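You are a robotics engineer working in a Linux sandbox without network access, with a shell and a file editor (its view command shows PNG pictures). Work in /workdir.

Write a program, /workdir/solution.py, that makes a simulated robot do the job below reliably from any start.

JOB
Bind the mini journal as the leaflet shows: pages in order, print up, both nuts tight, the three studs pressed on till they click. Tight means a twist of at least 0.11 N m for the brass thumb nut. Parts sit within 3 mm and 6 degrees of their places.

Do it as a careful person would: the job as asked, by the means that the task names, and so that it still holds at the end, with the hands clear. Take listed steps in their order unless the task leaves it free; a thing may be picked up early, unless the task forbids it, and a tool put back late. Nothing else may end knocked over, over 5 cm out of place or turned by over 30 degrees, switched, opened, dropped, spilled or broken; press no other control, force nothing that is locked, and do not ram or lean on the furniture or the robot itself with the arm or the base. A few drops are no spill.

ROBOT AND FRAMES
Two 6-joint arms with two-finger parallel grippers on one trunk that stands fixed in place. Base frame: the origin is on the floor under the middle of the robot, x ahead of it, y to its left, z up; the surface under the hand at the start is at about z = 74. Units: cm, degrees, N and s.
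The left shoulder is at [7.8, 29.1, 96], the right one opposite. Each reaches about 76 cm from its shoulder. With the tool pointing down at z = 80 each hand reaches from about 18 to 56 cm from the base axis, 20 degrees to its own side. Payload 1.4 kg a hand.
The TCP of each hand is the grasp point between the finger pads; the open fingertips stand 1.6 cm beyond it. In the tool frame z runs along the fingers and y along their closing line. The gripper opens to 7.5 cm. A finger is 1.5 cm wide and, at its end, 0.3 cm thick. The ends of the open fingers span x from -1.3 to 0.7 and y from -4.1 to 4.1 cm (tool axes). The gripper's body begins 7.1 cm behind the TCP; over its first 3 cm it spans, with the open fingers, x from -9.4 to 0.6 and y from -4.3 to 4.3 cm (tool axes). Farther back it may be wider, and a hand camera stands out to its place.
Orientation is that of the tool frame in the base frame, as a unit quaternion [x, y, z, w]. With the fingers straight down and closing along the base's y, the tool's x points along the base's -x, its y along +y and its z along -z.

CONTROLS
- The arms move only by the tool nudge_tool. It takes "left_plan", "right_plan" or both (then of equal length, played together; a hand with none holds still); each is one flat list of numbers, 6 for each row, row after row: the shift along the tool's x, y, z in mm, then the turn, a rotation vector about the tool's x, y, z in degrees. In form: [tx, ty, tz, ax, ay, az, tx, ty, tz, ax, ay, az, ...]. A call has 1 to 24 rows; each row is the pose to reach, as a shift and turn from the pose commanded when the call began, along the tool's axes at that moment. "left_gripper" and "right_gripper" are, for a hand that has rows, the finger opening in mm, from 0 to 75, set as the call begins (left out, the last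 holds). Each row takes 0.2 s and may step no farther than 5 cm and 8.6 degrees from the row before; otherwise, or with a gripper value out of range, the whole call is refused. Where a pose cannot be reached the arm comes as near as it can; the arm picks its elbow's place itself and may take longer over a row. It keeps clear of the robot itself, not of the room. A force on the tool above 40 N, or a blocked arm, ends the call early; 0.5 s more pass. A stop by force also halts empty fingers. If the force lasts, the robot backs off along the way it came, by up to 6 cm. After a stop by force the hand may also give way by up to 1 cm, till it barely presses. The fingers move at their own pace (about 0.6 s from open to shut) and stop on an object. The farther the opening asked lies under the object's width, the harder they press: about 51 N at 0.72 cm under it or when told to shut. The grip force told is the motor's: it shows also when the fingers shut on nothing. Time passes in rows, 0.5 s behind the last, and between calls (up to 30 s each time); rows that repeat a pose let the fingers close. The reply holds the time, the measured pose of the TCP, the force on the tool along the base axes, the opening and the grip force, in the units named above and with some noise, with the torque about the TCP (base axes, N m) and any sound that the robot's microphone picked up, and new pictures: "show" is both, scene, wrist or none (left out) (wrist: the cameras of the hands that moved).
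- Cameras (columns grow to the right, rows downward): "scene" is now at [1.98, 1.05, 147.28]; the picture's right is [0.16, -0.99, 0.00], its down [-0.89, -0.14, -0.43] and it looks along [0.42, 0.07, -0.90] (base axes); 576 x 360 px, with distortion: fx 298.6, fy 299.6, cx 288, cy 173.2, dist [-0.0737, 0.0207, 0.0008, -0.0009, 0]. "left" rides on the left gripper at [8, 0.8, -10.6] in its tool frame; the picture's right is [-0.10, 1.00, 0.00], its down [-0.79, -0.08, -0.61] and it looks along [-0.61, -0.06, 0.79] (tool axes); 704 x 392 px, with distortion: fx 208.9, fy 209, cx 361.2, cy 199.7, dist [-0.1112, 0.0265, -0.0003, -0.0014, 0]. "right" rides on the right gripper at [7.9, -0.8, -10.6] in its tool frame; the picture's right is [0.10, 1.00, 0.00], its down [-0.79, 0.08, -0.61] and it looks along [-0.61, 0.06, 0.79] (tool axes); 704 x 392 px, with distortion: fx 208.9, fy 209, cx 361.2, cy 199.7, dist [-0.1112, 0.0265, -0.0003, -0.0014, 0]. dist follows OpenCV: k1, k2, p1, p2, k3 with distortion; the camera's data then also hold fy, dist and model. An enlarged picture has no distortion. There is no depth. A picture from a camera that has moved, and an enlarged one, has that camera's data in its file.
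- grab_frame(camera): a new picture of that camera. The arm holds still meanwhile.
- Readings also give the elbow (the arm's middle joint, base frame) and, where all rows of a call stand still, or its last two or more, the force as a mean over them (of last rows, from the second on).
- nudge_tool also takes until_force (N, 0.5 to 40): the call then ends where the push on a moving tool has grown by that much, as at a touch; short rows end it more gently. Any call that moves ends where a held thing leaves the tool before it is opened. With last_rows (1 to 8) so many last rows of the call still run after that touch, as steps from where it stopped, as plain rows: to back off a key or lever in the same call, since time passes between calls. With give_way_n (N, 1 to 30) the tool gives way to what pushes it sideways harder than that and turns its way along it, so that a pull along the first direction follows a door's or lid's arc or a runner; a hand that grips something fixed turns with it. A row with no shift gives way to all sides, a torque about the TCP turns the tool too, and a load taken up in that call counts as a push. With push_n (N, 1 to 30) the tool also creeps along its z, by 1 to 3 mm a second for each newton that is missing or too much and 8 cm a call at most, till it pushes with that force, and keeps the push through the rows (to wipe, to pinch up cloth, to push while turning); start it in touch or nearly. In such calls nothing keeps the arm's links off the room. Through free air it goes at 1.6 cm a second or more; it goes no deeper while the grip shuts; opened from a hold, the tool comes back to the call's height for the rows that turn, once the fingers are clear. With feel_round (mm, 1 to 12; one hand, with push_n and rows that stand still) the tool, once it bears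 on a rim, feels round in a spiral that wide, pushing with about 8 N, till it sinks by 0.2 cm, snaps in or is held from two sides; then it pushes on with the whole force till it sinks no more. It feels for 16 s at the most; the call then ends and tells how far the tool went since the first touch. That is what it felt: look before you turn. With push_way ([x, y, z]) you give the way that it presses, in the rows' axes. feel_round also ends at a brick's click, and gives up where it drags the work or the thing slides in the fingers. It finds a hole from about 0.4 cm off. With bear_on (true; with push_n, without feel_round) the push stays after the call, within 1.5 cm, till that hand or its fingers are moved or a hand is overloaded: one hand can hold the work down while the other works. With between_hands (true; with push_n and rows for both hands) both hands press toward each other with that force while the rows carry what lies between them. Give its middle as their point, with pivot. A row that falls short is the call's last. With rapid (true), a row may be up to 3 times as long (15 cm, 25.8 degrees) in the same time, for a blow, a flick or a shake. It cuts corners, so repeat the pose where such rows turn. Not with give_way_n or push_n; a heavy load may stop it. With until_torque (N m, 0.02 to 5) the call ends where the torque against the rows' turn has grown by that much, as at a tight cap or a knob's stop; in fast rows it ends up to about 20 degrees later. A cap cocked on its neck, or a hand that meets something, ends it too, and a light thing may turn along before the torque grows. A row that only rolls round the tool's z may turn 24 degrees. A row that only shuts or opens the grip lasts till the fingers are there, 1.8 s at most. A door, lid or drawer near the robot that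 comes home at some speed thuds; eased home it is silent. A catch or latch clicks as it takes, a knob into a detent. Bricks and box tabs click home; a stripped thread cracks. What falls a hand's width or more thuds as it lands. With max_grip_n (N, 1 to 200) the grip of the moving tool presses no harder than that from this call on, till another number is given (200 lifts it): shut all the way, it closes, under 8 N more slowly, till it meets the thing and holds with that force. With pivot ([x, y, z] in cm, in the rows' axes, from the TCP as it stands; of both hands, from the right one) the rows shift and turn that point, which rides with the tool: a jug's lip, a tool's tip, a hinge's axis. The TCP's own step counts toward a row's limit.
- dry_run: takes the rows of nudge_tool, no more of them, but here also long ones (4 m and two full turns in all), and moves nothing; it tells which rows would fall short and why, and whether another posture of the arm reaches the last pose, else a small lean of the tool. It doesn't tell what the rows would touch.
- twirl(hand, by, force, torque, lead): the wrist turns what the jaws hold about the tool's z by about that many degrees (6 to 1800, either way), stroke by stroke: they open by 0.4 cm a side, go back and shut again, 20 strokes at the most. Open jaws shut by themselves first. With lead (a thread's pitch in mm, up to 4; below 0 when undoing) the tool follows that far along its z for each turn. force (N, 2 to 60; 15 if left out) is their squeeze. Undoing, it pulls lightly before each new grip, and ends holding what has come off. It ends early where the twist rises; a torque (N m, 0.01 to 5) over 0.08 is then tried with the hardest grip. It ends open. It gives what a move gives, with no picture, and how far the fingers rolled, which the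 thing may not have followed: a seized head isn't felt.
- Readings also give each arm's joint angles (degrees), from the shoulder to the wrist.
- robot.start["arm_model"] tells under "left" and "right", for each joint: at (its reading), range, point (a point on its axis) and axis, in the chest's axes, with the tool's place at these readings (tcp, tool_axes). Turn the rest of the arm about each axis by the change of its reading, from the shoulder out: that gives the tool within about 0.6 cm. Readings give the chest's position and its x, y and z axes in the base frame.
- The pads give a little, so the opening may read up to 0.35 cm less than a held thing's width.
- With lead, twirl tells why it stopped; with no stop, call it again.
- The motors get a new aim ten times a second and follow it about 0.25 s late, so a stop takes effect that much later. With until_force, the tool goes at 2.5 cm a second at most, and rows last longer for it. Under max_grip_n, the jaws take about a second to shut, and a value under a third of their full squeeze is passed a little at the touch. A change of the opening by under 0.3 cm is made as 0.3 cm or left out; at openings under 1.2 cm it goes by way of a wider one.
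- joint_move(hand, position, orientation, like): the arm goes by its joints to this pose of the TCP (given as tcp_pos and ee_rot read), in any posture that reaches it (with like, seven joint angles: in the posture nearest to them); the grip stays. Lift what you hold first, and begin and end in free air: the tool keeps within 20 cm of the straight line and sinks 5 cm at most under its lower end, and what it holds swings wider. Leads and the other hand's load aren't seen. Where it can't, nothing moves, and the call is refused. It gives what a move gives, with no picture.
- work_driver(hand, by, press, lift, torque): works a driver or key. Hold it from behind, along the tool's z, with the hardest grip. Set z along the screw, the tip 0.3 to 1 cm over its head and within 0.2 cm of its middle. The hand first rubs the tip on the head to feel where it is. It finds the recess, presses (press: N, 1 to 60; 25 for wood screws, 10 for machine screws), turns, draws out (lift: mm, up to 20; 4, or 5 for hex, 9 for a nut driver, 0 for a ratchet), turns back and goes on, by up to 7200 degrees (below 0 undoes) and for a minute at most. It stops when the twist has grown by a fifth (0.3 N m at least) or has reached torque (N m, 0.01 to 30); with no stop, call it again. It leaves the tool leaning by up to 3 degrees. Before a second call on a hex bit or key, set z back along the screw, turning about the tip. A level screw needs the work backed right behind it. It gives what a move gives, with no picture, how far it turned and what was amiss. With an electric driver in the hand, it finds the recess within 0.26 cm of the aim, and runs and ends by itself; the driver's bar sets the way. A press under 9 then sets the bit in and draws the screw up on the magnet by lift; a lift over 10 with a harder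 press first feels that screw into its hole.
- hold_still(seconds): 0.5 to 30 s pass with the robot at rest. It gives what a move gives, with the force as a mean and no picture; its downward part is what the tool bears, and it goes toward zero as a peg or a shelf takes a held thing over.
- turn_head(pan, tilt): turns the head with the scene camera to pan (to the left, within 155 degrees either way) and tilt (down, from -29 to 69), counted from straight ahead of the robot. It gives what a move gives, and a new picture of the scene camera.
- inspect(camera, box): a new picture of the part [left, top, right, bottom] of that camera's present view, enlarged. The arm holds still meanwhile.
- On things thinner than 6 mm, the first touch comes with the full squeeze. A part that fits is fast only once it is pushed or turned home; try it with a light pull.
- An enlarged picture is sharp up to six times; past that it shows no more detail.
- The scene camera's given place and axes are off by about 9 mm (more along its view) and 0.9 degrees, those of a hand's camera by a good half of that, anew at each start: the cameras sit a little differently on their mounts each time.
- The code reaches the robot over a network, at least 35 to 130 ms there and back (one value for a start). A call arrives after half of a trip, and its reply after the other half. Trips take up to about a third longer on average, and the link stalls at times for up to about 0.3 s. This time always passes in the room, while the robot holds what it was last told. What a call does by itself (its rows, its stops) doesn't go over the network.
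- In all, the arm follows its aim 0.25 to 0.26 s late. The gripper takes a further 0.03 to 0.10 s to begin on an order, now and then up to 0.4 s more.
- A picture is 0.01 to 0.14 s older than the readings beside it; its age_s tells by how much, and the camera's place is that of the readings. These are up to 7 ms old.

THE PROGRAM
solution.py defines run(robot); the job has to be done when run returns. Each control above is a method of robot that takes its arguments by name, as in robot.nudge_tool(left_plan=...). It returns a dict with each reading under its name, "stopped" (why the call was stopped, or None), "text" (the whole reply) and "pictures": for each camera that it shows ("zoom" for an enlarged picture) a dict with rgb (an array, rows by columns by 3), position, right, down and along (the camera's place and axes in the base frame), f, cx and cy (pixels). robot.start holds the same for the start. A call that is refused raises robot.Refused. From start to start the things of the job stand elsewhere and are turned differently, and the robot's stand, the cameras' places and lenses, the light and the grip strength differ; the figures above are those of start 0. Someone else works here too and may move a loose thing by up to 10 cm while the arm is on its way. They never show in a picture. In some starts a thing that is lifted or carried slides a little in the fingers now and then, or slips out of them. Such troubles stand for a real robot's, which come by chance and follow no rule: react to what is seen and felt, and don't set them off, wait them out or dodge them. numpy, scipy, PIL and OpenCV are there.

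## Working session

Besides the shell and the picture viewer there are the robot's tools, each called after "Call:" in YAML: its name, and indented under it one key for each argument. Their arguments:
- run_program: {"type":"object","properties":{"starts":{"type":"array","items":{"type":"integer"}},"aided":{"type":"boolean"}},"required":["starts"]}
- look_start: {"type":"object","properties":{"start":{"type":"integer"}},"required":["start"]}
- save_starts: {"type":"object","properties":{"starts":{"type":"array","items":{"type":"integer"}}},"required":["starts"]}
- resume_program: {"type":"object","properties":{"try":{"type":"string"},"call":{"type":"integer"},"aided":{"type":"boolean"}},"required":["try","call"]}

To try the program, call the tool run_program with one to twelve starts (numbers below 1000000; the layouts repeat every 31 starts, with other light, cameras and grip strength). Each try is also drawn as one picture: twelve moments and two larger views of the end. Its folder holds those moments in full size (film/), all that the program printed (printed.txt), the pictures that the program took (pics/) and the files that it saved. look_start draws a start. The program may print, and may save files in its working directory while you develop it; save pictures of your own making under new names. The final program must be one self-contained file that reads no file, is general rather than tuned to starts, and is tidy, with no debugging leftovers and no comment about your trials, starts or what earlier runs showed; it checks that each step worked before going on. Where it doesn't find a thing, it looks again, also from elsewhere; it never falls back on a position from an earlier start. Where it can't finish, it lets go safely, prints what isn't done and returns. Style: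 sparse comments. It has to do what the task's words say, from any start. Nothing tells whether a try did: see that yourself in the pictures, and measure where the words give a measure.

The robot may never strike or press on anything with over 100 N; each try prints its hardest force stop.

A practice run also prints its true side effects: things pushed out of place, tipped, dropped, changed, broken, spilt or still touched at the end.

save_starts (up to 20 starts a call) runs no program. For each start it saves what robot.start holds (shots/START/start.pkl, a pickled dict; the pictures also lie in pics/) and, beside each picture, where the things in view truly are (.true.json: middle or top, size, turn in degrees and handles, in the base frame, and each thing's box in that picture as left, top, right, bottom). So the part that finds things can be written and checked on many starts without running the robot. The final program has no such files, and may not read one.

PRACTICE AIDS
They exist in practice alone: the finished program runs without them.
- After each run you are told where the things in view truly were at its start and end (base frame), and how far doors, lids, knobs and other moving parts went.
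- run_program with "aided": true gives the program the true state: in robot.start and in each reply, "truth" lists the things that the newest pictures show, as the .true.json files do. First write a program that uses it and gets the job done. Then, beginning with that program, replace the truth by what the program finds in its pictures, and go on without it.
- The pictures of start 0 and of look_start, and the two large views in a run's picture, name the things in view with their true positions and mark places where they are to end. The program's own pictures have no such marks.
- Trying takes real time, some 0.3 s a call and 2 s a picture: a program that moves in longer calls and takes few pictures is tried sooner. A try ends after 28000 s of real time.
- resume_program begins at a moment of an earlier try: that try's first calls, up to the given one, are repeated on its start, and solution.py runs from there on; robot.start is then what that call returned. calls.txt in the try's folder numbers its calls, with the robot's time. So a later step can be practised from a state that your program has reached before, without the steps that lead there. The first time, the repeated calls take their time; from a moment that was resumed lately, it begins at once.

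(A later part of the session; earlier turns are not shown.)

```bash
cd /workdir && cat src/d_things.py src/g_room.py
```

```text
def tones(rgb, grey):
    return np.log((rgb + 8) / (grey + 8))


def circle(radius, z, count=40):
    a = np.arange(count) * 2 * np.pi / count
    return np.c_[radius * np.cos(a), radius * np.sin(a), np.full(count, z)]


def edges_near(view, uv, out, span, like=None):
    """The edges within span pixels of uv along out, where like falls if it is given, and their weights."""
    k = np.arange(-2 * span - 6, 2 * span + 7) / 2
    beside = np.array([[-1.3], [0], [1.3]]) * (out[:, ::-1] * [1, -1])[:, None, None]
    profile = view.sample(uv[:, None, None] + k[:, None, None] * out[:, None, None] + beside).mean(2)
    rise = norm(profile[:, 8:-4] - profile[:, 4:-8], axis=2) / view.grey.mean()
    score = np.sqrt(rise) * np.exp(-0.5 * (k[6:-6] / span) ** 2)
    if like is None:
        score *= 0.5 * (rise > 0.06)
    else:
        likes = like(profile)
        score *= likes[:, :-12] * (1.02 - likes[:, 12:])
    score = score[:, 1:-1] * (rise[:, 1:-1] >= rise[:, :-2]) * (rise[:, 1:-1] > rise[:, 2:])
    rows, i = np.arange(len(uv)), score.argmax(1)
    before, peak, after = rise[rows, i], rise[rows, i + 1], rise[rows, i + 2]
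    offset = k[i + 7] + 0.25 * (before - after) / np.minimum(before - 2 * peak + after, -1e-9)
    weight = np.minimum(score[rows, i] / 0.25, 1) * (score[rows, i] > 0.04) * view.inside(uv, span + 4)
    return uv + (offset * (weight > 0))[:, None] * out, weight


class Thing:
    """Something whose pose T is fitted to its edges in pictures.

    Its marks are, for each piece of edge: its point, how that may swell, the number of its edge,
    the way out of it in the picture, and the pixel and weight of the edge found there.
    """

    T = None

    def fit(self, views, prior, sigma, start=None):
        """The pose, and the share of its edges that the pictures bear out."""
        T = prior if start is None else start
        for reach, noise, give in ((0.4, 3.5, 0.2), (0.3, 2.0, 0.2), (0.18, 1.1, 0.6), (0.11, 0.6, 1), (0.09, 0.5, 1)):
            spans = [int(np.clip(reach * view.f[0] / norm(T[:3, 3] - view.T[:3, 3]), 3, 25)) for view in views]
            marks = [self.marks(view, T, span, reach < 0.15) for view, span in zip(views, spans)]
            edge, weight = (np.concatenate([m[i] for m in marks]) for i in (2, 5))
            swells = np.ones(marks[0][1].shape[2])

            def misses(step):
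                pose = moved(T, step[:6])
                return np.concatenate([((view.project(carry(pose, points + swell @ step[6:])) - found) * out).sum(1)
                                       for view, (points, swell, _, out, found, _) in zip(views, marks)]) / noise

            step = best_step(misses, 0.7 * weight, np.r_[gap(T, prior), 0 * swells], np.r_[sigma, give * swells])
            good = (np.abs(misses(step)) < 2.8) & (weight > 0)
            T = moved(T, step[:6])
        return T, self.sureness(np.bincount(edge, good, 6) / np.maximum(np.bincount(edge, minlength=6), 1))

    def find(self, views, prior, sigma, spread):
        """The pose within sigma of prior or, if the pictures speak against that, within spread."""
        T, sureness = self.fit(views, prior, sigma)
        strained = norm(gap(T, prior) / sigma) > 4.5
        if sureness < 0.85 or strained:
            fits = [self.fit(views, prior, spread, start) for start in [T] + self.search(views[0], prior, spread)]
            best = max(fits, key=lambda fit: fit[1])
            if strained or best[1] > sureness + 0.07:
                T, sureness = best
        self.sure = sureness  #D
        if sureness < 0.45:
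            raise Trouble(f"the {self.name} isn't where it was expected")
        return T


class Sheet(Thing):
    """A page, the cover or the strip. Its frame lies in the middle of its top, y toward the spine."""

    def __init__(self, name, width, length, colour, thickness=0.16, margin=0.9):
        self.name, self.width, self.length, self.thickness = name, width, length, thickness
        self.colour = np.array(colour)
        self.holes = np.array([[x, width / 2 - margin, 0] for x in (-POST_X, POST_X)])
        self.shell = np.array([[x * length / 2, y * width / 2, 0] for x in (-1, 1) for y in (-1, 1)])
        xs = np.linspace(0.4 - length / 2, length / 2 - 0.4, 30)
        ys = np.linspace(0.35 - width / 2, width / 2 - 0.35, int(3 * width) + 2)
        edges = [(np.array([[x, s * width / 2, 0] for x in xs]), np.tile([0, s, 0], (len(xs), 1))) for s in (-1, 1)]
        edges += [(np.array([[s * length / 2, y, 0] for y in ys]), np.tile([s, 0, 0], (len(ys), 1))) for s in (-1, 1)]
        edges += [(hole + circle(0.3, 0, 16), -circle(1, 0, 16)) for hole in self.holes]
        self.points, self.normals = (np.vstack(a) for a in zip(*edges))
        self.edge = np.concatenate([[i] * len(e[0]) for i, e in enumerate(edges)])
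        sides, along = np.eye(6)[self.edge, :4], np.where(self.edge < 2, *(self.points[:, :2] / self.shell[-1, :2]).T)
        vague = 0.025 if thickness < 0.2 else 0.06
        self.swell = self.normals[:, :, None] * np.c_[vague * sides, vague / 2 * sides * along[:, None], 0.03 * (self.edge > 3)][:, None]
        self.face = np.array([[x, y, 0] for x in 0.9 * xs for y in np.linspace(-0.3, 0.3, 5) * width])

    def like(self, tone, colour=None):
        """How well tones match its colour, from 0 to 1, with allowance for shade."""
        colour = self.colour if colour is None else colour
        light = tone.mean(-1) - colour.mean()
        vivid = norm(colour - colour.mean())
        hue = norm(tone - colour - light[..., None], axis=-1) / (0.05 + 0.25 * vivid)
        return np.exp(-0.5 * hue ** 2 - 0.5 * (light / (np.where(light < 0, 0.5, 0.2) + 0.6 * vivid)) ** 2)

    def marks(self, view, T, span, fine):
        seen = tones(view.sample(view.project(carry(T, self.face))), view.grey)
        seen = np.median(seen - seen.mean(1, keepdims=True), 0) + np.percentile(seen.mean(1), 75)
        colour = seen if self.like(seen) > 0.3 else self.colour
        points, normals = carry(T, self.points), self.normals @ T[:3, :3].T
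        uv = view.project(points)
        out = unit(view.project(points + 0.02 * np.cross(T[:3, 2], normals)) - uv)[:, ::-1] * [1, -1]
        out *= np.sign((out * (view.project(points + 0.02 * normals) - uv)).sum(1, keepdims=True))
        found = edges_near(view, uv, out, span, lambda rgb: self.like(tones(rgb, view.grey), colour))
        return self.points, self.swell, self.edge, out, *found

    def search(self, view, T, spread):
        """Tries poses scattered about T for those whose outline best frames the sheet's colour."""
        like = cv2.GaussianBlur(self.like(tones(view.rgb, view.grey)).astype(np.float32), (0, 0), 1.5)
        random, mean, spread = np.random.default_rng(0), np.zeros(6), np.array(spread, float)
        for reach in (0.7, 0.55, 0.4, 0.3, 0.2, 0.14):
            steps = mean + spread * random.standard_normal((600, 6))
            depth = np.where(self.edge < 4, reach, min(reach, 0.25))[:, None]
            local = np.vstack([self.points - depth * self.normals, self.points + depth * self.normals]) @ T[:3, :3].T
            points = np.einsum("nij,kj->nki", turn(steps[:, 3:]), local) + T[:3, 3] + steps[:, None, :3]
            inner, outer = np.split(view.sample(view.project(points), like), 2, axis=1)
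            best = steps[np.argsort((outer - inner).mean(1))[:25]]
            mean, spread = best.mean(0), 0.15 * spread + best.std(0)
        return [moved(T, best[0]) @ frame([x, 0, 0]) for x in (0, -0.3, 0.3)]

    @staticmethod
    def sureness(shares):
        return shares.mean()

    def spot(self, views, others):
        """The place, clear of the jig, where its colour best fills its outline, or None."""
        xs, ys, spots = lattice(*BENCH, 0.25)
        near = lattice([-7, -7], [7, 7], 0.25)[2]
        half, best, pose = self.shell[-1, :2], 0.22, None
        for view in views:
            like = self.like(tones(view.plan(RAIL_Z, xs, ys), view.grey)).astype(np.float32)
            like[within(spots, JIG_HALF + [1.5, 0.5])] = 0
            for yaw in range(-90, 90, 6):
                local = near @ turn([0, 0, yaw])[:2, :2]
                inside, around = within(local, half - 0.1), within(local, half + 1.2) & ~within(local, half + 0.3)
                score = cv2.filter2D(like, -1, inside / inside.sum() - around / around.sum(), borderType=cv2.BORDER_CONSTANT)
                i, j = np.unravel_index(score.argmax(), score.shape)
                if score[i, j] > best:
                    best, pose = score[i, j], frame([xs[i], ys[j], RAIL_Z + self.thickness], turn([0, 0, yaw]))
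        self.score = best  #D
        return pose

    def top_at(self, points):
        local = carry(inv(self.T), points)
        return within(local, self.shell[-1, :2] + 0.05) * (points[:, 2] - local[:, 2])


class Round(Thing):
    """A nut, stud, post or peg. Its frame lies in its middle, z along its axis toward its top.

    shape lists the rings (radius, z) that make its outline, lines the rings that show on its ends.
    """

    def __init__(self, name, hue, shape, lines=()):
        self.name, self.hue, self.lines = name, np.array(hue) - 1 / 3, lines
        self.shell = np.vstack([circle(*ring) for ring in shape])
        self.radius, self.height = self.shell[:, 0].max(), np.ptp(self.shell[:, 2])
        self.width = 2 * self.radius
        self.waist = np.linspace(*[z for radius, z in shape if radius == self.radius], 9)[:, None] * UP

    def like(self, rgb, grey):
        """How well pixels match its hue, from 0 to 1, whatever their brightness."""
        c = rgb / grey
        c = (c - c.mean(-1, keepdims=True)) / (c.sum(-1, keepdims=True) + 0.15)
        share = c @ self.hue / (self.hue @ self.hue)
        off = norm(c - share[..., None] * self.hue, axis=-1) / norm(self.hue) / np.maximum(share, 0.3)
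        return np.clip(share / 0.35 - 0.9, 0, 1) * np.exp(-(off / 0.36) ** 4)

    def outline(self, view, T, count=60):
        uv = view.project(carry(T, self.shell))
        hull = cv2.convexHull(uv.astype(np.float32), returnPoints=False)[:, 0]
        hull = np.r_[hull, hull[0]]
        sides = np.diff(uv[hull], axis=0)
        run = np.r_[0, np.cumsum(norm(sides, axis=1))]
        at = (np.arange(count) + 0.5) / count * run[-1]
        points = np.stack([np.interp(at, run, c) for c in self.shell[hull].T], 1)
        return points, unit(sides[np.searchsorted(run, at) - 1][:, ::-1] * [1, -1])

    def marks(self, view, T, span, fine):
        points, out = self.outline(view, T)
        found = edges_near(view, view.project(carry(T, points)), out, span, lambda rgb: self.like(rgb, view.grey))
        marks, eye = [(points, np.zeros(len(out), int), out, *found)], unit(carry(inv(T), view.T[:3, 3]))
        for i, (radius, z) in enumerate(self.lines, 1):
            if fine and eye[2] * np.sign(z) > 0.25:
                points = circle(radius, z, int(16 + 20 * radius))
                uv = view.project(carry(T, points))
                out = unit((np.roll(uv, 1, 0) - np.roll(uv, -1, 0))[:, ::-1] * [1, -1])
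                marks.append((points, np.full(len(out), i), out, *edges_near(view, uv, out, max(span // 2, 2))))
        points, *rest = (np.concatenate(a) for a in zip(*marks))
        return points, points[:, :, None] * 0.03, *rest

    @staticmethod
    def sureness(shares):
        return shares[0]

    def spot(self, views, others):
        """The place, clear of the jig and the others, where a blob best has its colour and size, or None."""
        best, pose = np.inf, None
        for view in views:
            mask = cv2.GaussianBlur(self.like(view.rgb, view.grey).astype(np.float32), (0, 0), 1.0) > 0.5
            _, _, stats, middles = cv2.connectedComponentsWithStats(mask.astype(np.uint8))
            for (_, _, width, height, area), middle in zip(stats[1:], middles[1:]):
                place = view.on_level(middle, MAT_Z + self.height / 2)
                if not within(place, MAT_HALF):
                    place = view.on_level(middle, TABLE_Z + self.height / 2)
                hull = cv2.convexHull(view.project(self.shell + place).astype(np.float32))
                size = area / max(cv2.contourArea(hull), 1)
                spread = max(width, height) / max(np.ptp(hull, axis=0).max(), 1)
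                free = ((place[:2] > BENCH[0]) & (place[:2] < BENCH[1])).all() and not within(place, JIG_HALF + [4, 0])
                free = free and not any(other.top_at(place[None]) for other in others)
                misfit = abs(np.log(size)) + abs(np.log(spread))
                if free and view.inside(middle, 8) and 0.3 < size < 1.6 and spread < 1.4 and misfit < best:
                    best, pose = misfit, frame(place)
        self.score = best  #D
        return pose

    def top_at(self, points):
        return (norm(points[:, :2] - self.T[:2, 3], axis=1) < self.radius + 0.2) * carry(self.T, self.shell)[:, 2].max()


BRASS = (0.52, 0.37, 0.11)
POST = Round("post", BRASS, [(0.25, -0.5), (0.25, 0.35), (0.15, 0.5)], [(0.15, 0.5)])
PEG = Round("peg", BRASS, [(0.22, -0.18), (0.22, 0.09), (0.15, 0.18)], [(0.15, 0.18)])


def binding_order():
    """As the leaflet shows; the colours are logarithms against the mat's grey."""
    return [Sheet("red page", 5.6, 11.0, (0.57, -0.30, -0.45)),
            Sheet("yellow page", 5.45, 10.44, (0.72, 0.59, -0.28)),
            Sheet("blue page", 5.6, 11.0, (-0.18, 0.15, 0.53)),
            Sheet("brown page", 5.53, 10.63, (0.32, -0.01, -0.42), thickness=0.3),
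            Sheet("pink page", 5.6, 11.0, (0.72, 0.35, 0.43)),
            Sheet("green page", 5.4, 10.2, (0.01, 0.38, -0.17)),
            Sheet("orange page", 5.56, 10.83, (0.69, 0.23, -0.53)),
            Sheet("purple page", 5.46, 10.45, (0.24, -0.12, 0.32)),
            Sheet("teal page", 5.6, 11.0, (-0.47, 0.21, 0.24)),
            Sheet("cover", 5.75, 11.15, (0.73, 0.69, 0.57), thickness=0.24, margin=0.97),
            Sheet("spine strip", 1.8, 11.2, (-0.38, -0.56, -0.66))]


def nuts():
    shape, lines = [(0.68, -0.7), (0.89, -0.2), (0.89, 0.7)], [(0.89, 0.7), (0.26, 0.7), (0.68, -0.7), (0.26, -0.7)]
    return [Round(f"{place} nut", BRASS, shape, lines) for place in ("near", "far")]


def studs():
    """From the near peg to the far one, as the leaflet shows."""
    kinds = [("blue stud", 0.75, (0.22, 0.28, 0.5)), ("green stud", 0.85, (0.21, 0.49, 0.3)), ("red stud", 0.95, (0.61, 0.22, 0.17))]
    return [Round(name, hue, [(r - 0.05, -0.45), (r, -0.4), (r, 0.33), (r - 0.12, 0.45)], [(r - 0.22, 0.45), (0.26, -0.45)])
            for name, r, hue in kinds]


def ground(points, margin=0.12, jig=BOARD_Z):
    """The height of the fixed things under points: table, mat, rails, jig and the leaflet behind them."""
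    points = np.asarray(points)
    x, y = points[..., 0], points[..., 1]
    rail = (np.abs(np.abs(np.abs(x) - 7.5) - 2.7) < 0.3 + margin) & (np.abs(y) > 9.9 - margin)
    rail &= (y < 36 + margin) & (y > np.where(x < 0, -26.9, -34.4) - margin)
    kinds = [(x > 25 + (points[..., 2] - TABLE_Z) / 5) & (np.abs(y) < 25),
             np.hypot(np.abs(x) - POST_X, y - POST_Y) < 0.25 + margin, within(points, np.array([6.3, 3.5]) + margin),
             within(points, JIG_HALF + margin), rail, within(points, MAT_HALF + margin)]
    return np.select(kinds, [105, max(jig, POST_Z), jig, 75.9, RAIL_Z, MAT_Z], TABLE_Z)


def finger_points(opening):
    rise, across, side, out = np.array(list(itertools.product((0, 0.3, 0.7, 1.3, 2.5), np.linspace(0, 1, 5), (-1, 1), (0, 1)))).T
    return np.c_[PAD - across * (2 * PAD + rise), side * (opening / 2 + out * (0.35 + 0.22 * rise)), REACH - rise]


def body_points(hand):
    body = list(itertools.product((-9.4, -6, -3, 0.6), np.linspace(-4.5, 4.5, 7), (-7.1, -10.1)))
    return np.vstack([body, hand.mount[:3, 3] + list(itertools.product((-1.2, 1.2), repeat=3))])


def headroom(points, others, **options):
    """How far the lowest of the points stays above the fixed things and the others."""
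    return (points[:, 2] - np.max([ground(points, **options)] + [thing.top_at(points) for thing in others], 0)).min()


def crossing_lift(points, floor):
    """How far points have to be raised to pass over floor, and higher over the jig."""
    away = norm(np.maximum(np.abs(points[:, :2]) - [8.5, 6.0], 0), axis=1)
    return max((np.maximum(floor, POST_Z + 2.2 - away) - points[:, 2]).max(), 0)


def pinch(lean, yaw, low, shift=0.0):
    """The tool's pose about a point: the fingers' ends shift beyond it, their lowest corner low above it."""
    R = tool([0, 0, 0], lean, yaw)
    place = turn([0, 0, yaw]) @ [shift, 0, low + PAD * abs(np.sin(np.radians(lean)))]
    return frame(place - carry(R, [0, 0, REACH]), R[:3, :3])


def lowest(T):
    return carry(T, [[PAD, 0, REACH], [-PAD, 0, REACH]])[:, 2].min()


def on_pads(points):
    """The share of points, in the tool's frame, that lie well within the finger pads."""
    x, rise = points[:, 0], REACH - points[:, 2]
    return np.clip(np.min([PAD - x, rise, (x + PAD + rise) * 0.7], axis=0) / 0.2, 0, 1).mean()
```

```bash
cd /workdir && cat src/h_bench.py src/i_sheets.py x1.py x2.py tl.py
```

```text
PARKED = np.array([24.0, 40.0, 100.0])
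HELD, SLIPPED = [0.02, 0.02, 0.02, 0.2, 0.2, 0.2], [0.5, 0.3, 0.4, 3, 6, 3]


class Bench:
    """What is known of the things on the bench, and the moves that all steps share. One hand works at a time."""

    def __init__(self, robot):
        self.robot = robot
        self.hands = [Hand(robot, side) for side in ("left", "right")]
        self.sheets, self.nuts, self.studs = binding_order(), nuts(), studs()
        self.things, self.done = self.sheets + self.nuts + self.studs, []
        self.hand = self.load = self.hold = None
        self.board = np.eye(4)
        self.head_turns = [(0, 58), (8, 64), (-8, 53)]

    def others(self, thing):
        return [other for other in self.things if other is not thing and other.T is not None]

    def prepare(self):
        for hand in self.hands:
            hand.travel(tool(PARKED * [1, hand.sign, 1]), lambda T: 0, opening=7.5)
            hand.sync()
        view = self.survey()[0]
        R = turn([0, 0, heading((view.T @ inv(view.told))[:3, 0])])
        for hand in self.hands:
            hand.world = frame((view.T[:3, 3] - R @ view.told[:3, 3]) * [1, 1, 0], R)
        for hand in sorted(self.hands, key=lambda hand: -norm(hand.shoulder[:2])):
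            self.use(hand)
            self.calibrate()

    def head_views(self):
        pan, tilt = self.head_turns[0]
        self.head_turns.append(self.head_turns.pop(0))
        whole = View(self.robot.turn_head(pan=pan, tilt=tilt)["pictures"]["scene"])
        world, views = inv(find_mat(whole)), []
        for y in (0, 28, -28):
            uv = whole.project([[x, y + dy, MAT_Z] for x in BENCH[:, 0] for dy in (-17, 17)], world @ whole.told)
            box = np.clip([uv.min(0), uv.max(0)], 0, whole.size).astype(int).ravel().tolist()
            view = View(self.robot.inspect(camera="scene", box=box)["pictures"]["zoom"])
            view.T = world @ view.told
            views.append(locate(view, 1.0, 2.0))
            world = view.T @ inv(view.told)
        return views

    def survey(self):
        """Looks over the bench from the head for all that is still loose."""
        self.park()
        for _ in range(6):
            try:
                views = self.head_views()
                break
            except Trouble:
                continue
        else:
            raise Trouble("the mat doesn't show")
        for thing in self.things:
            if thing not in self.done:
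                T = thing.spot(views, self.others(thing))
                if thing.T is None or (T is not None and norm(T[:2, 3] - thing.T[:2, 3]) > 1.5):
                    thing.T = T
        return views

    def calibrate(self):
        """Finds the camera's place on the hand and the hand's over the mat, and checks both on the posts."""
        hand, tips = self.hand, [[PAD, y, TIP] for y in (-4.8, 4.8)]
        views = [hand.picture(carry(hand.pose, tips), 100)]
        for x, y, z in ((-9, 7, 89), (-11, 12, 91), (-7, 4, 88), (-12, 1, 90)):
            hand.forget()
            try:
                self.cross(self.vantage([x, y * hand.sign, z]))
                views.append(hand.picture(carry(hand.pose, tips), 100))
                hand.fingertips(views)
                hand.look([x + 4, y * hand.sign, MAT_Z])
                self.cross(self.vantage([-2, POST_Y, 86]))
                if self.measure_posts(hand.look([0, POST_Y, BOARD_Z])):
                    return
            except Trouble as trouble:
                say("calibrate", trouble)  #D
                continue
        raise Trouble(f"the {hand.side} hand can't find its place over the mat")

    def vantage(self, point):
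        """The pose at point, or as near to it as will do, from which the camera looks on."""
        for back, lean in ((0, 0), (0, 10), (0, 20), (3, 20), (3, 30), (6, 30), (9, 30), (12, 30)):
            yaw = self.hand.bearing(point) * min(back / 6, 1)
            goal = tool(point - turn([0, 0, self.hand.bearing(point)])[:, 0] * back, lean, yaw)
            if self.hand.elbow(goal) > 35:
                return goal
        raise Trouble("a place to look from is out of reach")

    def measure_posts(self, view):
        """Follows the back board's play in the jig. Tells whether the posts show where they should."""
        places = [self.board @ frame([x, POST_Y, POST_Z - 0.5]) for x in (-POST_X, POST_X)]
        fits = [POST.fit([view], T, [0.2, 0.2, 0.01, 0.1, 0.1, 0.1]) for T in places]
        shifts = np.array([gap(T, place)[:3] for (T, _), place in zip(fits, places)])
        say("posts", fits[0][0][:2, 3], fits[1][0][:2, 3], fits[0][1], fits[1][1], view.support)  #D
        if np.ptp(shifts[:, 0]) > 0.12:
            shifts[:, 0] = min(shifts[:, 0], key=abs)
        if min(sureness for _, sureness in fits) < 0.5 or np.abs(shifts).max() > 0.3:
            return False
        near, far = shifts + [T[:3, 3] for T in places]
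        R = turn([0, 0, heading(far - near)])
        self.board = frame(((near + far) / 2 - R @ [0, POST_Y, 0]) * [1, 1, 0], R)
        return True

    def park(self):
        if self.hand is not None:
            self.cross(self.hand.world @ tool(PARKED * [1, self.hand.sign, 1]))
            self.hand = None

    def use(self, hand):
        if hand is not self.hand:
            self.park()
            self.hand = hand

    def cross(self, goal, opening=None):
        """Goes to goal over everything on the bench, low with a load so that a slip does no harm."""
        points = np.vstack([finger_points(max(self.hand.width, opening or 0)), body_points(self.hand)])
        if self.load is not None:
            points = np.vstack([points, carry(self.hold, self.load.shell)])
        floor = 81.0 if self.load is None else 78.5
        self.hand.travel(goal, lambda T: crossing_lift(carry(T, points), floor), opening=opening)

    def see(self, thing, T):
        view = self.hand.look(carry(T, 1.2 * thing.shell))
        self.support = view.support  #D
        return [view if isinstance(thing, Sheet) else self.hand.picture(T[:3, 3], 120)]

    def grasp(self, thing, force):
        if not -0.6 < self.hand.grip(0, force) - thing.width < 0.35:
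            raise Trouble(f"the fingers missed the {thing.name}")
        self.load, self.hold = thing, inv(self.hand.pose) @ thing.T

    def watch(self, sigma=HELD):
        """Sees where the load sits in the fingers now, and gives its pose."""
        if self.hand.width < self.load.width - 0.6:
            raise Trouble(f"the {self.load.name} slipped out")
        views = self.see(self.load, self.hand.pose @ self.hold)
        T = self.load.find(views, self.hand.pose @ self.hold, sigma, SLIPPED)
        say("   watch", T[:3, 3], "slip", gap(T, self.hand.pose @ self.hold), self.load.sure, self.support)  #D
        self.hold = inv(self.hand.pose) @ T
        return T

    def line_up(self, entry, points, tolerance, height):
        """Brings the load to where a dip by height takes these points of it to their places at entry."""
        hand = self.hand
        for _ in range(8):
            self.watch()
            way = hand.dip_way()[0]
            goal = moved(entry @ inv(self.hold), -height * way)
            measure = gauge(carry(entry, points), tolerance, goal[:3, 3]) @ (np.eye(6) + np.outer(way, np.eye(6)[2]))
            measure, miss = np.vstack([measure, np.diag([0, 0, 3, 0.4, 0.4, 0.1])[2:]]), gap(goal, hand.pose)
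            say("   line", measure @ miss, hand.q[2])  #D
            if norm(measure @ miss) < 1.2:
                return
            if norm(miss[:3]) > 0.6:
                hand.go(goal, pace=0.7)
            else:
                hand.settle(goal, measure, 4)
        self.watch()

    def set_down(self, T):
        self.cross(raised(T, 1.2) @ inv(self.hold))
        self.watch()
        self.hand.go(raised(T, 0.1) @ inv(self.hold), pace=0.5)
        self.let_go(T)

    def let_go(self, T):
        thing, self.load = self.load, None
        thing.T = T
        self.hand.grip(thing.width + 0.9)
        self.hand.go(raised(self.hand.pose, 4), slack=9)


def rail_stops(bench, sheet):
    """Free places on the rails, the nearest to the jig first."""
    spots = lattice(*np.outer([-1, 1], sheet.shell[-1, :2] + [0.6, 2.2]), 0.5)[2].reshape(-1, 2)
    spots, others = np.c_[spots, np.full(len(spots), 0.2)], bench.others(sheet)
    places = [frame([x, side * y, RAIL_Z + sheet.thickness]) for y in np.arange(10.5 + sheet.width / 2, 35 - sheet.width / 2, 1.5)
              for x in (-7.5, 7.5) for side in (-1, 1)]
    return [T for T in places if (ground(carry(T, sheet.shell * [0.5, 1, 1])) == RAIL_Z).all()
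            and headroom(carry(T, spots - (sheet.thickness + 0.15) * UP), others) >= 0
            and max(other.top_at(carry(T, spots)).max() for other in others) == 0]


def sheet_grip(bench, sheet, source, target):
    """The cost, hand and grip of the easiest way to carry a sheet. Leaning and a stretched arm cost precision."""
    best, others = (np.inf, None, None), bench.others(sheet)
    fingers = np.vstack([finger_points(sheet.width + extra) for extra in (-0.2, 0.9, 1.9)])
    for lean, shift in itertools.product(range(0, 50, 5), (0, -1.5, 1.5)):
        cost = lean / 10 + abs(shift) / 2
        if cost >= best[0]:
            continue
        room = headroom(carry(source @ pinch(lean, 0, -sheet.thickness, shift), fingers), others)
        grip = pinch(lean, 0, -sheet.thickness - min(room, 0.3), shift)
        if room < -0.07:
            continue
        for hand in bench.hands:
            bend = hand.elbow(target @ grip)
            total = cost + max(60 - bend, 0) / 10 + 2 * (room < 0.4)
            if bend > 25 and total < best[0] and all(hand.elbow(raised(T @ grip, up)) > 26 for T, up in ((source, 0), (source, 4), (target, 3))):
                best = total, hand, grip
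    return best


def sheet_route(bench, sheet, seat):
    """The hand, the grip and, where the sheet is better taken anew on the way, a stop on the rails."""
    cost, hand, grip = sheet_grip(bench, sheet, sheet.T, seat)
    best = cost - 0.6, hand, grip, None
    for stop in rail_stops(bench, sheet)[::2] if cost > 2.7 else []:
        onward = sheet_grip(bench, sheet, stop, seat)[0]
        if onward < best[0]:
            cost, hand, grip = sheet_grip(bench, sheet, sheet.T, stop)
            if onward + 0.1 * cost < best[0]:
                best = onward + 0.1 * cost, hand, grip, stop
    if best[1] is None:
        raise Trouble(f"there is no way to take the {sheet.name}")
    say("==", sheet.name, best[0], best[1].side, "lean", tilt(best[2] @ frame([0, 0, 0], DOWN)), best[2][:3, 3], None if best[3] is None else best[3][:2, 3])  #D
    return best[1:]


def see_lying(bench, sheet):
    """Measures the sheet's pose. Gives how far it is from where it was thought to be."""
    before, sheet.T = sheet.T, None
    views = bench.see(sheet, before)
    T = sheet.find(views, before, [0.5, 0.5, 0.3, 3, 3, 4], [1.2, 1.2, 0.6, 5, 5, 8])
    say("   lying", T[:3, 3], angles(T[:3, :3]), sheet.sure, bench.support)  #D
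    flat = frame(T[:3, 3], turn([0, 0, heading(T[:3, 0])]))
    room = headroom(carry(flat, sheet.face), bench.others(sheet)) - sheet.thickness
    if abs(room) < 0.35 and tilt(T) < 3.5:
        T = sheet.find(views, raised(flat, -room), *[[0.4, 0.4, 0.02, 0.1, 0.1, 3]] * 2)
    sheet.T = T
    return norm(gap(T, before) * [1, 1, 4, 0.2, 0.2, 0.1])


def take_sheet(bench, sheet, grip):
    """Pinches the sheet by its long edges, unless it doesn't lie as planned."""
    hand = bench.hand
    bench.cross(raised(sheet.T @ grip, 2.5), opening=sheet.width + 1.9)
    hand.sync()
    if see_lying(bench, sheet) > 1:
        return False
    hand.go(raised(sheet.T @ grip, 0.1), pace=1.5)
    if see_lying(bench, sheet) > 1:
        return False
    hand.settle(sheet.T @ grip, np.diag(1 / np.array([0.5, 0.25, 0.12, 1.2, 2, 1.5])))
    if lowest(grip) > -sheet.thickness - 0.1:
        hand.dip(0.25)
    bench.grasp(sheet, 12)
    T = bench.watch([0.3, 0.3, 0.04, 0.25, 0.25, 2])
    say("   took", hand.width, "depth", T[2, 3] - sheet.thickness - lowest(hand.pose))  #D
    return True


def thread_sheet(bench, sheet, seat):
    """Puts the sheet's holes over the posts and lowers it onto the stack."""
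    hand, level = bench.hand, seat[2, 3] - sheet.thickness
    entry = raised(seat, POST_Z - 0.1 - level)
    bench.cross(raised(entry, 1.85) @ inv(bench.hold))
    for _ in range(4):
        bench.line_up(entry, sheet.holes, [0.08, 0.08, 0.22], 0.55)
        for _ in range(2):
            hand.dip(min((hand.pose @ bench.hold)[2, 3] - entry[2, 3] + 0.5, lowest(hand.pose) - level - 0.15))
            off = carry(bench.watch(), sheet.holes) - carry(entry, sheet.holes)
            say("   dip", off.ravel(), hand.reply[hand.side + "_contact_force"])  #D
            if off[:, 2].max() < -0.2 or np.ptp(off[:, 2]) > 0.25:
                break
        if off[:, 2].max() < -0.2 and norm(off[:, :2], axis=1).max() < 0.22:
            break
        hand.go(raised(hand.pose, 1.3), pace=0.7)
    else:
        raise Trouble(f"the {sheet.name} doesn't go onto the posts")
    drop = min(lowest(hand.pose), (hand.pose @ bench.hold)[2, 3] - sheet.thickness) - level - 0.15
    hand.go(moved(hand.pose, np.r_[-off.mean(0)[:2], -drop, 0, 0, 0]), pace=0.5, learn=False)
    bench.let_go(seat)


def bind_sheet(bench, sheet):
    """One move toward binding the sheet. Tells whether it now lies on the stack."""
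    top = BOARD_Z + sum(s.thickness for s in bench.sheets[:bench.sheets.index(sheet) + 1])
    seat = bench.board @ frame([0, POST_Y - sheet.holes[0, 1], top])
    hand, grip, stop = sheet_route(bench, sheet, seat)
    bench.use(hand)
    if not take_sheet(bench, sheet, grip):
        return False
    if stop is not None:
        bench.set_down(stop)
        return False
    thread_sheet(bench, sheet, seat)
    views, sheet.T = bench.see(sheet, seat), None
    sheet.T = sheet.find(views, seat, [0.1, 0.1, 0.05, 0.4, 0.4, 1], [0.6, 0.6, 0.6, 6, 6, 6])
    off = carry(sheet.T, sheet.holes) - carry(seat, sheet.holes)
    say("   laid", off.ravel(), angles(sheet.T[:3, :3]), sheet.sure, bench.support)  #D
    bench.measure_posts(views[0])
    return np.abs(off).max() < 0.3


def main(robot):
    bench = Bench(robot)
    bench.prepare()
    for t in bench.things[11:]:
        say(t.name, None if t.T is None else t.T[:3, 3], t.score)
    say(bench.hands[0].world[:2, 3], robot.truth("back board"), robot.truth("nut"), robot.truth("stud"))
    for sheet in bench.sheets:
        for attempt in range(5):
            try:
                if sheet.T is None:
                    bench.survey()
                if bind_sheet(bench, sheet):
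                    break
            except Trouble as e:
                say("TROUBLE", e)
                if bench.load is not None:
                    return
                bench.hand.go(raised(bench.hand.pose, 3), slack=9)
        else:
            return
        bench.done.append(sheet)
    bench.park()
    mark(bench)


def main(robot):
    bench = Bench(robot)
    bench.prepare()
    o = np.round((inv(bench.hands[0].world)[:3, 3] - [2.5, 3.5, 0]) / 5) * 5 + [2.5, 3.5, 0]
    say("o", o, bench.hands[0].world)
    for t in bench.things[11:]:
        say(t.name, None if t.T is None else t.T[:3, 3], t.score)
    bench.survey()
    parts = [x for x in robot.start["truth"]["things"] if "nut" in x["name"] or "stud" in x["name"]] if isinstance(robot.start["truth"], dict) else [x for x in robot.start["truth"] if "nut" in x["name"] or "stud" in x["name"]]
    say("known", [(x["name"], np.array(x["centre"]) - o, x["tilt"]) for x in parts])
    places = [(x["name"], np.array(x["centre"]) - o) for x in parts]
    for hand in bench.hands[::-1]:
        if len(places) < 5:
            bench.use(hand)
            for pt in ([8, 18 * hand.sign, 92], [8, 3 * hand.sign, 92], [-10, 25 * hand.sign, 92]):
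                try:
                    bench.cross(bench.vantage(np.array(pt, float)))
                    v = hand.look(carry(hand.pose, [[0, y, 17] for y in (-30, 30)]), 700)
                    say("SWEEP", hand.side, v.support)
                except Trouble as e:
                    say("TROUBLE", e)
    for n in ("nut", "stud"):
        for _, _, r in robot.log:
            t = r.get("truth")
            for x in t["things"] if isinstance(t, dict) else t or []:
                p = np.array(x["centre"]) - o
                if n in x["name"] and all(norm(p - q) > 1 for _, q in places):
                    places.append((x["name"], p))
    for name, p in sorted(places, key=lambda a: a[1][1]):
        hand = min(bench.hands, key=lambda h: norm(h.shoulder[:2] - p[:2]))
        bench.use(hand)
        for dyaw, up, least in ((0, 5, 5), (35 * hand.sign, 3, 5), (0, 2, 40)):
            for lean in range(least, 55, 5):
                goal = frame(p) @ pinch(lean, hand.bearing(p) + dyaw, up)
                if hand.elbow(goal) > 30:
                    break
            else:
                say("no reach", name, p, dyaw)
                continue
            try:
                bench.cross(goal, opening=4)
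                v = hand.look(p)
                hand.picture(p, 120)
                say("PIC", name, "|", *p, "|", hand.side, lean, v.support)
                if dyaw and hand.q[2] < 55:
                    for mode in "abcabcabcabc":
                        q, t0 = hand.q, robot.t
                        opening = 4 if hand.width < 3.5 else 3
                        if mode == "a":
                            hand.send([hand.aim], opening=opening)
                        elif mode == "b":
                            hand.send([hand.aim], opening=opening, give_way_n=30)
                        else:
                            hand.send([raised(hand.aim, 0.004 * (k % 2)) for k in (1, 2, 3, 4)], opening=opening, give_way_n=30)
                        say("GRIP", mode, hand.q[2], hand.q - q, hand.width, robot.t - t0)
            except Trouble as e:
                say("TROUBLE", e)
import glob,json,pickle,time,sys
from PIL import Image
for f in sorted(glob.glob('/workdir/src/[a-y]_*.py')): exec(compile(open(f).read(),f,'exec'))
np.set_printoptions(linewidth=200,suppress=True,precision=2)
def loadpic(f):
    p=json.load(open(f+'.json')); p['rgb']=np.array(Image.open(f+'.png').convert('RGB')); return p
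def rundir(n):
    if n=='last': return sorted(glob.glob('/workdir/runs/*'))[-1]
    a=str(n).split('_')
    return glob.glob(f'/workdir/runs/{int(a[0]):03d}_'+('start'+a[1] if len(a)>1 else '*'))[0]
def show(ims,cols=2,name='m'):
    ims=[np.clip(i,0,255).astype(np.uint8) for i in ims]
    h=max(i.shape[0] for i in ims);w=max(i.shape[1] for i in ims)
    W=np.zeros((h*((len(ims)+cols-1)//cols),w*cols,3),np.uint8)
    for k,i in enumerate(ims): W[k//cols*h:k//cols*h+i.shape[0],k%cols*w:k%cols*w+i.shape[1]]=i if i.ndim==3 else i[...,None]
    Image.fromarray(W).save(f'/workdir/pics/{name}.png')
class Done(BaseException): pass
class Replay:
    class Refused(Exception): pass
    def __init__(self,n,stop=None):
        d=rundir(n); self.d=d; self.log=pickle.load(open(d+'/log.pkl','rb')); self.i=0; self.stop=stop
        self.files=sorted(glob.glob(d+'/pics/*.png'),key=lambda f:(int(f.split('/')[-1].split('_')[0]),f))
        self.at={}; k=0
        for i,(name,_,r) in enumerate(self.log):
            n=len(r.get('pictures',{})); self.at[i]={f.split('_')[-1][:-4]:f for f in self.files[k:k+n]}; k+=n
        self.start=self.reply(0)
        import re; m=re.search(r'^RESUME = \((\d+)',open(d+'/solution.py').read(),re.M); self.first=int(m.group(1)) if m else 0
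    def reply(self,i):
        r=dict(self.log[i][2])
        if 'pictures' in r: r['pictures']={c:dict(p,rgb=np.array(Image.open(self.at[i][c]).convert('RGB'))) for c,p in r['pictures'].items()}
        return r
    def say(self,*a): print(f'[{self.i}]',*[round(float(x),2) if isinstance(x,(float,np.floating)) else x for x in a])
    def truth(self,name):
        for _,_,r in self.log[self.i::-1]:
            t=r.get('truth'); t=t['things'] if isinstance(t,dict) else t or []
            t=[x for x in t if name in x['name']]
            if t: return [(x['centre'],x['yaw'],x['tilt']) for x in t]
    def __getattr__(self,name):
        def call(**k):
            self.i+=1
            if self.i>=len(self.log) or (self.stop and self.i>self.stop): raise Done('end')
            if self.log[self.i][0]!=name: raise Done(f'diverged at {self.i}: {name} vs {self.log[self.i][0]}')
            return self.reply(self.i)
        return call
def draw_sheet(v,s,T,im=None):
    im=np.ascontiguousarray(v.rgb.copy()) if im is None else im
    m,w,g=s.debug
    for p,a,b in zip(m,w,g):
        if a>0 and v.inside(p): cv2.circle(im,(int(p[0]*16),int(p[1]*16)),20,(0,255,0) if b else (255,0,255),-1,cv2.LINE_AA,4)
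    return im
SLOT={'red':(-7.5,23),'yellow':(7.5,-14),'blue':(7.5,32),'brown':(-7.5,-23),'pink':(7.5,14),'green':(-7.5,32),'orange':(-7.5,-14),'purple':(7.5,23),'teal':(-7.5,14),'cover':(7.5,-23),'spine':(7.5,-31.5)}
exec(compile(open('/workdir/dbg.py').read(),'dbg.py','exec'))
def ck(n,call,robot=None): return thaw(open(rundir(n)+f'/ck_{call}.bin','rb').read(),robot)
def asview(d):
    v=View.__new__(View); v.__dict__.update(d); return v
def crop(v,T,r,size=300,draw=None):
    c=v.project(T[:3,3]); R=r*v.f[0]/norm(T[:3,3]-v.T[:3,3]); s=size/2/R
    M=np.array([[s,0,size/2-s*c[0]],[0,s,size/2-s*c[1]]]); im=cv2.warpAffine(v.rgb,M,(size,size),flags=cv2.INTER_CUBIC)
    for pts,col in draw or []:
        for p in pts@M[:,:2].T+M[:,2]:
            if np.abs(p).max()<2000: cv2.circle(im,(int(p[0]*16),int(p[1]*16)),14,col,-1,cv2.LINE_AA,4)
    return im
def draw_round(v,r,T,size=300,zoom=1.7):
    f=r.marks(v,T,0.08)
    return crop(v,T,zoom*max(r.radius,r.height/2),size,[(v.project(carry(T,a[0])),(0,255,255)) for a in f]+[(a[2][a[3]>0],(255,0,255)) for a in f])
def rerun(n,stop=None,hook=None,quiet=True):
    """Replays a run's own experiment with the present sources; returns (robot, locals of interest)."""
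    global say,mark
    R=Replay(n,stop and stop-Replay(n).first); src=open(R.d+'/solution.py').read()
    i=src.index('\ndef main(robot)') if '\ndef main(robot)' in src else src.index('\ndef again(robot'); j=src.index('import base64')
    exec(compile(src[i:j],'exp','exec'),globals())
    say=(lambda *a:None) if quiet else R.say; mark=lambda o:None
    old=Bench.__init__
    def init(self,r): old(self,r); R.bench=self
    Bench.__init__=init
    try:
        if R.first:
            import re,base64
            st=thaw(base64.b64decode(re.search(r"^RESUME = \(\d+, '(.*)'\)",src,re.M).group(1)),R); R.bench=st; again(R,st)
        else: main(R)
    except Done as e: print('replay:',e)
    except Trouble as e: print('replay trouble:',e)
    Bench.__init__=old; say=R.say
    return R
def draw_marks(v,thing,T,span=4):
    im=np.ascontiguousarray(v.rgb.copy()); p,_,e,out,found,w=thing.marks(v,T,span,True)
    for a in v.project(carry(T,p)):
        if v.inside(a): cv2.circle(im,(int(a[0]*16),int(a[1]*16)),12,(0,255,255),-1,cv2.LINE_AA,4)
    for a in found[w>0]:
        if v.inside(a): cv2.circle(im,(int(a[0]*16),int(a[1]*16)),12,(255,0,255),-1,cv2.LINE_AA,4)
    return im
_runs={}
def getview(n,call):
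    if n not in _runs: _runs[n]=(Replay(n),pickle.load(open(rundir(n)+'/views.pkl','rb')))
    R,V=_runs[n]; call=max(k for k in V if k<=call); v=asview(V[call])
    v.rgb=np.array(Image.open(list(R.at[call-R.first].values())[0]).convert('RGB')).astype(np.float32); return v
def scatter(x,y,bad,title,size=380):
    im=np.full((size,size,3),255,np.uint8); lo=np.array([x.min(),y.min()]); sc=(size-30)/np.array([np.ptp(x),np.ptp(y)])
    for ax,v in enumerate((x,y)):
        st=5 if np.ptp(v)<50 else 20
        for t in np.arange(np.ceil(v.min()/st)*st,v.max(),st):
            k=int((t-lo[ax])*sc[ax])+20
            if ax==0: cv2.line(im,(k,0),(k,size),(220,220,220)); cv2.putText(im,f'{t:.0f}',(k-8,size-4),0,.35,(0,0,0))
            else: cv2.line(im,(0,size-k),(size,size-k),(220,220,220)); cv2.putText(im,f'{t:.0f}',(0,size-k),0,.35,(0,0,0))
    for a,b,c in zip(x,y,bad): cv2.circle(im,(int((a-lo[0])*sc[0])+20,size-20-int((b-lo[1])*sc[1])),1+int(c),(255,0,0) if c else (0,160,0),-1)
    cv2.putText(im,title,(size//2,12),0,.45,(0,0,255)); return im
```

View /workdir/start0/pics/000_scene.png

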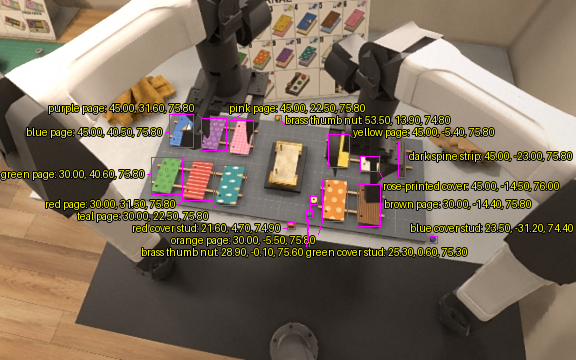

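```bash
cd /workdir && for n in 032 033; do f=$(ls -d runs/${n}_*)/solution.py; i=$(grep -n '^def again\|^def main' $f | head -1 | cut -d: -f1); j=$(grep -n '^import base64' $f | cut -d: -f1); echo "#### $n"; sed -n "$((i-45)),$((j-1))p" $f | cut -c1-220; done | head -220
```

```text
#### 032
    v = h.look(p)
    z = h.picture(p, 120)
    z.grey = v.grey
    return part.fit([z], T, np.array(sigma))


def brief(h):
    r = h.reply
    extra = [l for l in r["text"].split("\n") if not l.startswith(("left_", "right_", "chest", "head", "time", "left joints", "right joints"))]
    return r[h.side + "_contact_force"], r[h.side + "_moment"], r[h.side + "_grip_width"], r[h.side + "_finger_force"], extra


def take(h, part, p, lean, yaw, low, force):
    G = pinch(lean, yaw, low)
    T = frame(p)
    h.go(raised(T @ G, 10))
    h.sync()
    h.go(raised(T @ G, 2.5), opening=3.6)
    T, s = see(h, part, T, [0.3, 0.3, 0.02, 0.1, 0.1, 0.1])
    T = frame(T[:3, 3])
    h.go(T @ G, pace=1.0)
    see(h, part, T, [0.3, 0.3, 0.02, 0.1, 0.1, 0.1])
    ok = h.settle(T @ G, np.diag(1 / np.array([0.15, 0.12, 0.12, 1.5, 1.5, 4])))
    w = h.grip(0, force)
    T2, s = see(h, part, T, [0.3, 0.3, 0.05, 2, 2, 0.1])
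    say("pick", ok, w, gap(T2, T), s)
    return inv(h.pose) @ frame(T2[:3, 3])


def hover(h, part, hold, goal):
    h.go(raised(h.pose, goal[2, 3] + 2.5 - (h.pose @ hold)[2, 3]), raised(goal, 1.5) @ inv(hold))
    for k in range(6):
        T, s = see(h, part, h.pose @ hold, [0.1, 0.1, 0.1, 2, 2, 0.1])
        say("hover", gap(T, goal), "slip", gap(T, h.pose @ hold), s, h.q[2])
        hold = inv(h.pose) @ T
        M = np.vstack([gauge(carry(goal, [0, 0, -part.height / 2]), [0.07, 0.07, 0.15], (goal @ inv(hold))[:3, 3]), np.diag([0, 0, 0, 1 / 1.5, 1 / 1.5, 0.1])[3:]])
        if k == 0:
            h.go(goal @ inv(hold), pace=0.7)
        elif norm(M @ gap(goal @ inv(hold), h.pose)) < 1.2:
            break
        else:
            h.settle(goal @ inv(hold), M, 4)
    return hold


def again(robot, state):
    L, R, o, T = state
    h, part = L, nut()
    T = frame([-3.6, 1.9, 80.9])
    b = h.bearing(T[:3, 3])
    def stiff():
        q = h.solve(h.world @ h.aim, h.q)
        e, h.error, r, h.rest = h.error, h.error * 0, h.rest, h.rest * 0
        q = h.solve(h.world @ h.aim, h.q)
        h.error, h.rest = e, r
        J = h.chain(h.q)[1]
        tau = np.degrees(J[:3].T @ h.reply["left_contact_force"]) / 100 + J[3:].T @ h.reply["left_moment"]
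        return q - h.q, tau
    for k, force in enumerate([30, 30, 45, 200, 200]):
        G = pinch(14, b + 60, -0.1)
        h.go(T @ G, pace=0.7)
        h.look()
        h.settle(T @ G, np.diag(1 / np.array([0.1, 0.1, 0.15, 1.5, 1.5, 4])))
        h.grip(0, force)
        start, m = h.pose, []
        if k < 2:
            try:
                h.go(*[T @ frame([0, 0, -0.3], turn([0, 0, -a])) @ inv(T) @ start for a in range(5, 111, 5)], learn=False, until_torque=0.1)
            except Trouble as e:
                say(e)
            h.picture()
            say(force, angles(h.pose[:3, :3] @ start[:3, :3].T), brief(h), robot.truth("nut")[-1], robot.truth("back board"))
        else:
            for a in range(8, 65, 8):
                h.go(T @ frame([0, 0, -0.3 - 0.2 * (k - 2)], turn([0, 0, -a])) @ inv(T) @ start, learn=False)
                h.picture()
                say(force, a, brief(h), robot.truth("nut")[-1], robot.truth("back board")[0][1:], *stiff())
        h.grip(3.0)
        h.go(raised(h.pose, 1.5))
        h.sync()
        a0 = int(angles(h.pose[:3, :3] @ start[:3, :3].T)[2]) + 60
        h.go(*[T @ pinch(14, b + a, 1.1) for a in range(a0, 61, 5)], learn=False)
        if k == 2:
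            mark((L, R, o, T))


#### 033
    return part.fit([z], T, np.array(sigma))


def brief(h):
    r = h.reply
    extra = [l for l in r["text"].split("\n") if not l.startswith(("left_", "right_", "chest", "head", "time", "left joints", "right joints"))]
    return r[h.side + "_contact_force"], r[h.side + "_moment"], r[h.side + "_grip_width"], r[h.side + "_finger_force"], extra


def take(h, part, p, lean, yaw, low, force):
    G = pinch(lean, yaw, low)
    T = frame(p)
    h.go(raised(T @ G, 10))
    h.sync()
    h.go(raised(T @ G, 2.5), opening=3.6)
    T, s = see(h, part, T, [0.3, 0.3, 0.02, 0.1, 0.1, 0.1])
    T = frame(T[:3, 3])
    h.go(T @ G, pace=1.0)
    see(h, part, T, [0.3, 0.3, 0.02, 0.1, 0.1, 0.1])
    ok = h.settle(T @ G, np.diag(1 / np.array([0.15, 0.12, 0.12, 1.5, 1.5, 4])))
    w = h.grip(0, force)
    T2, s = see(h, part, T, [0.3, 0.3, 0.05, 2, 2, 0.1])
    say("pick", ok, w, gap(T2, T), s)
    return inv(h.pose) @ frame(T2[:3, 3])


def hover(h, part, hold, goal):
    h.go(raised(h.pose, goal[2, 3] + 2.5 - (h.pose @ hold)[2, 3]), raised(goal, 1.5) @ inv(hold))
    for k in range(6):
        T, s = see(h, part, h.pose @ hold, [0.1, 0.1, 0.1, 2, 2, 0.1])
        say("hover", gap(T, goal), "slip", gap(T, h.pose @ hold), s, h.q[2])
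        hold = inv(h.pose) @ T
        M = np.vstack([gauge(carry(goal, [0, 0, -part.height / 2]), [0.07, 0.07, 0.15], (goal @ inv(hold))[:3, 3]), np.diag([0, 0, 0, 1 / 1.5, 1 / 1.5, 0.1])[3:]])
        if k == 0:
            h.go(goal @ inv(hold), pace=0.7)
        elif norm(M @ gap(goal @ inv(hold), h.pose)) < 1.2:
            break
        else:
            h.settle(goal @ inv(hold), M, 4)
    return hold


STIFFNESS = np.array([1.4, 1.4, 1.4, 0.17, 0.17, 0.17])


def again(robot, state):
    L, R, o, T = state
    h = L
    h.go(raised(h.pose, 3))
    for part, p, x, lean, yaw in ((stud('green', .85, (.21, .49, .30)), [-9.66, -4.76, 75.35], 0, 5, -50), (stud('red', .95, (.61, .22, .17)), [-12.43, 6.42, 75.35], 3.6, 14, -30)):
        hold = take(h, part, p, lean, yaw, -0.25, 200)
        h.go(raised(h.pose, 85 - h.pose[2, 3]))
        goal = frame([x, -1, 80.3 + 0.45])
        h.go(raised(goal, 3) @ inv(hold))
        P, s = see(h, peg(), frame([x, -1, 80.1]), [0.15, 0.15, 0.02, 0.1, 0.1, 0.1])
        say("peg", P[:3, 3], s)
        goal = frame([*P[:2, 3], 80.3 + 0.45])
        way = h.dip_way()[0]
        hold = hover(h, part, hold, frame(goal[:3, 3] - 0.3 * way[:3] + 0.1 * way[:3] * [1, 1, 0]))
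        mark((L, R, o, hold))
        def report(label):
            say(label, brief(h))
            T, s = see(h, part, h.pose @ hold, [0.05, 0.05, 0.05, 4, 4, 0.1])
            say("   at", gap(T, goal), "slip", gap(T, h.pose @ hold), s, robot.truth(part.name + " cover"))
        h.dip(0.5)
        report("dip")
        q0 = h.q
        J = h.true_at(h.q)[1]
        lever = (h.pose @ hold)[:3, 3] - h.pose[:3, 3]
        per_newton = (np.degrees(J[:3].T @ -UP) + J[3:].T @ np.cross(lever, -UP)) / 100 / STIFFNESS
        say("per newton", per_newton)
        for F in (4, 8, 12, 16, 20, 24, 28):
            h.send([h.chain(q0 + h.lag.mean(0) + per_newton * f)[0] for f in (F - 2, F, F, F)], give_way_n=30)
            report(F)
            if "click" in h.reply["text"]:
                break
        h.send([h.chain(h.q + h.lag.mean(0) + per_newton * f)[0] for f in (F * 0.6, F * 0.3, 0, 0)], give_way_n=30)
        report("eased")
        h.grip(2.8)
        h.go(raised(h.pose, 3))
        h.look()
        say(robot.truth(part.name + " cover"))
    mark((L, R, o, T))
```

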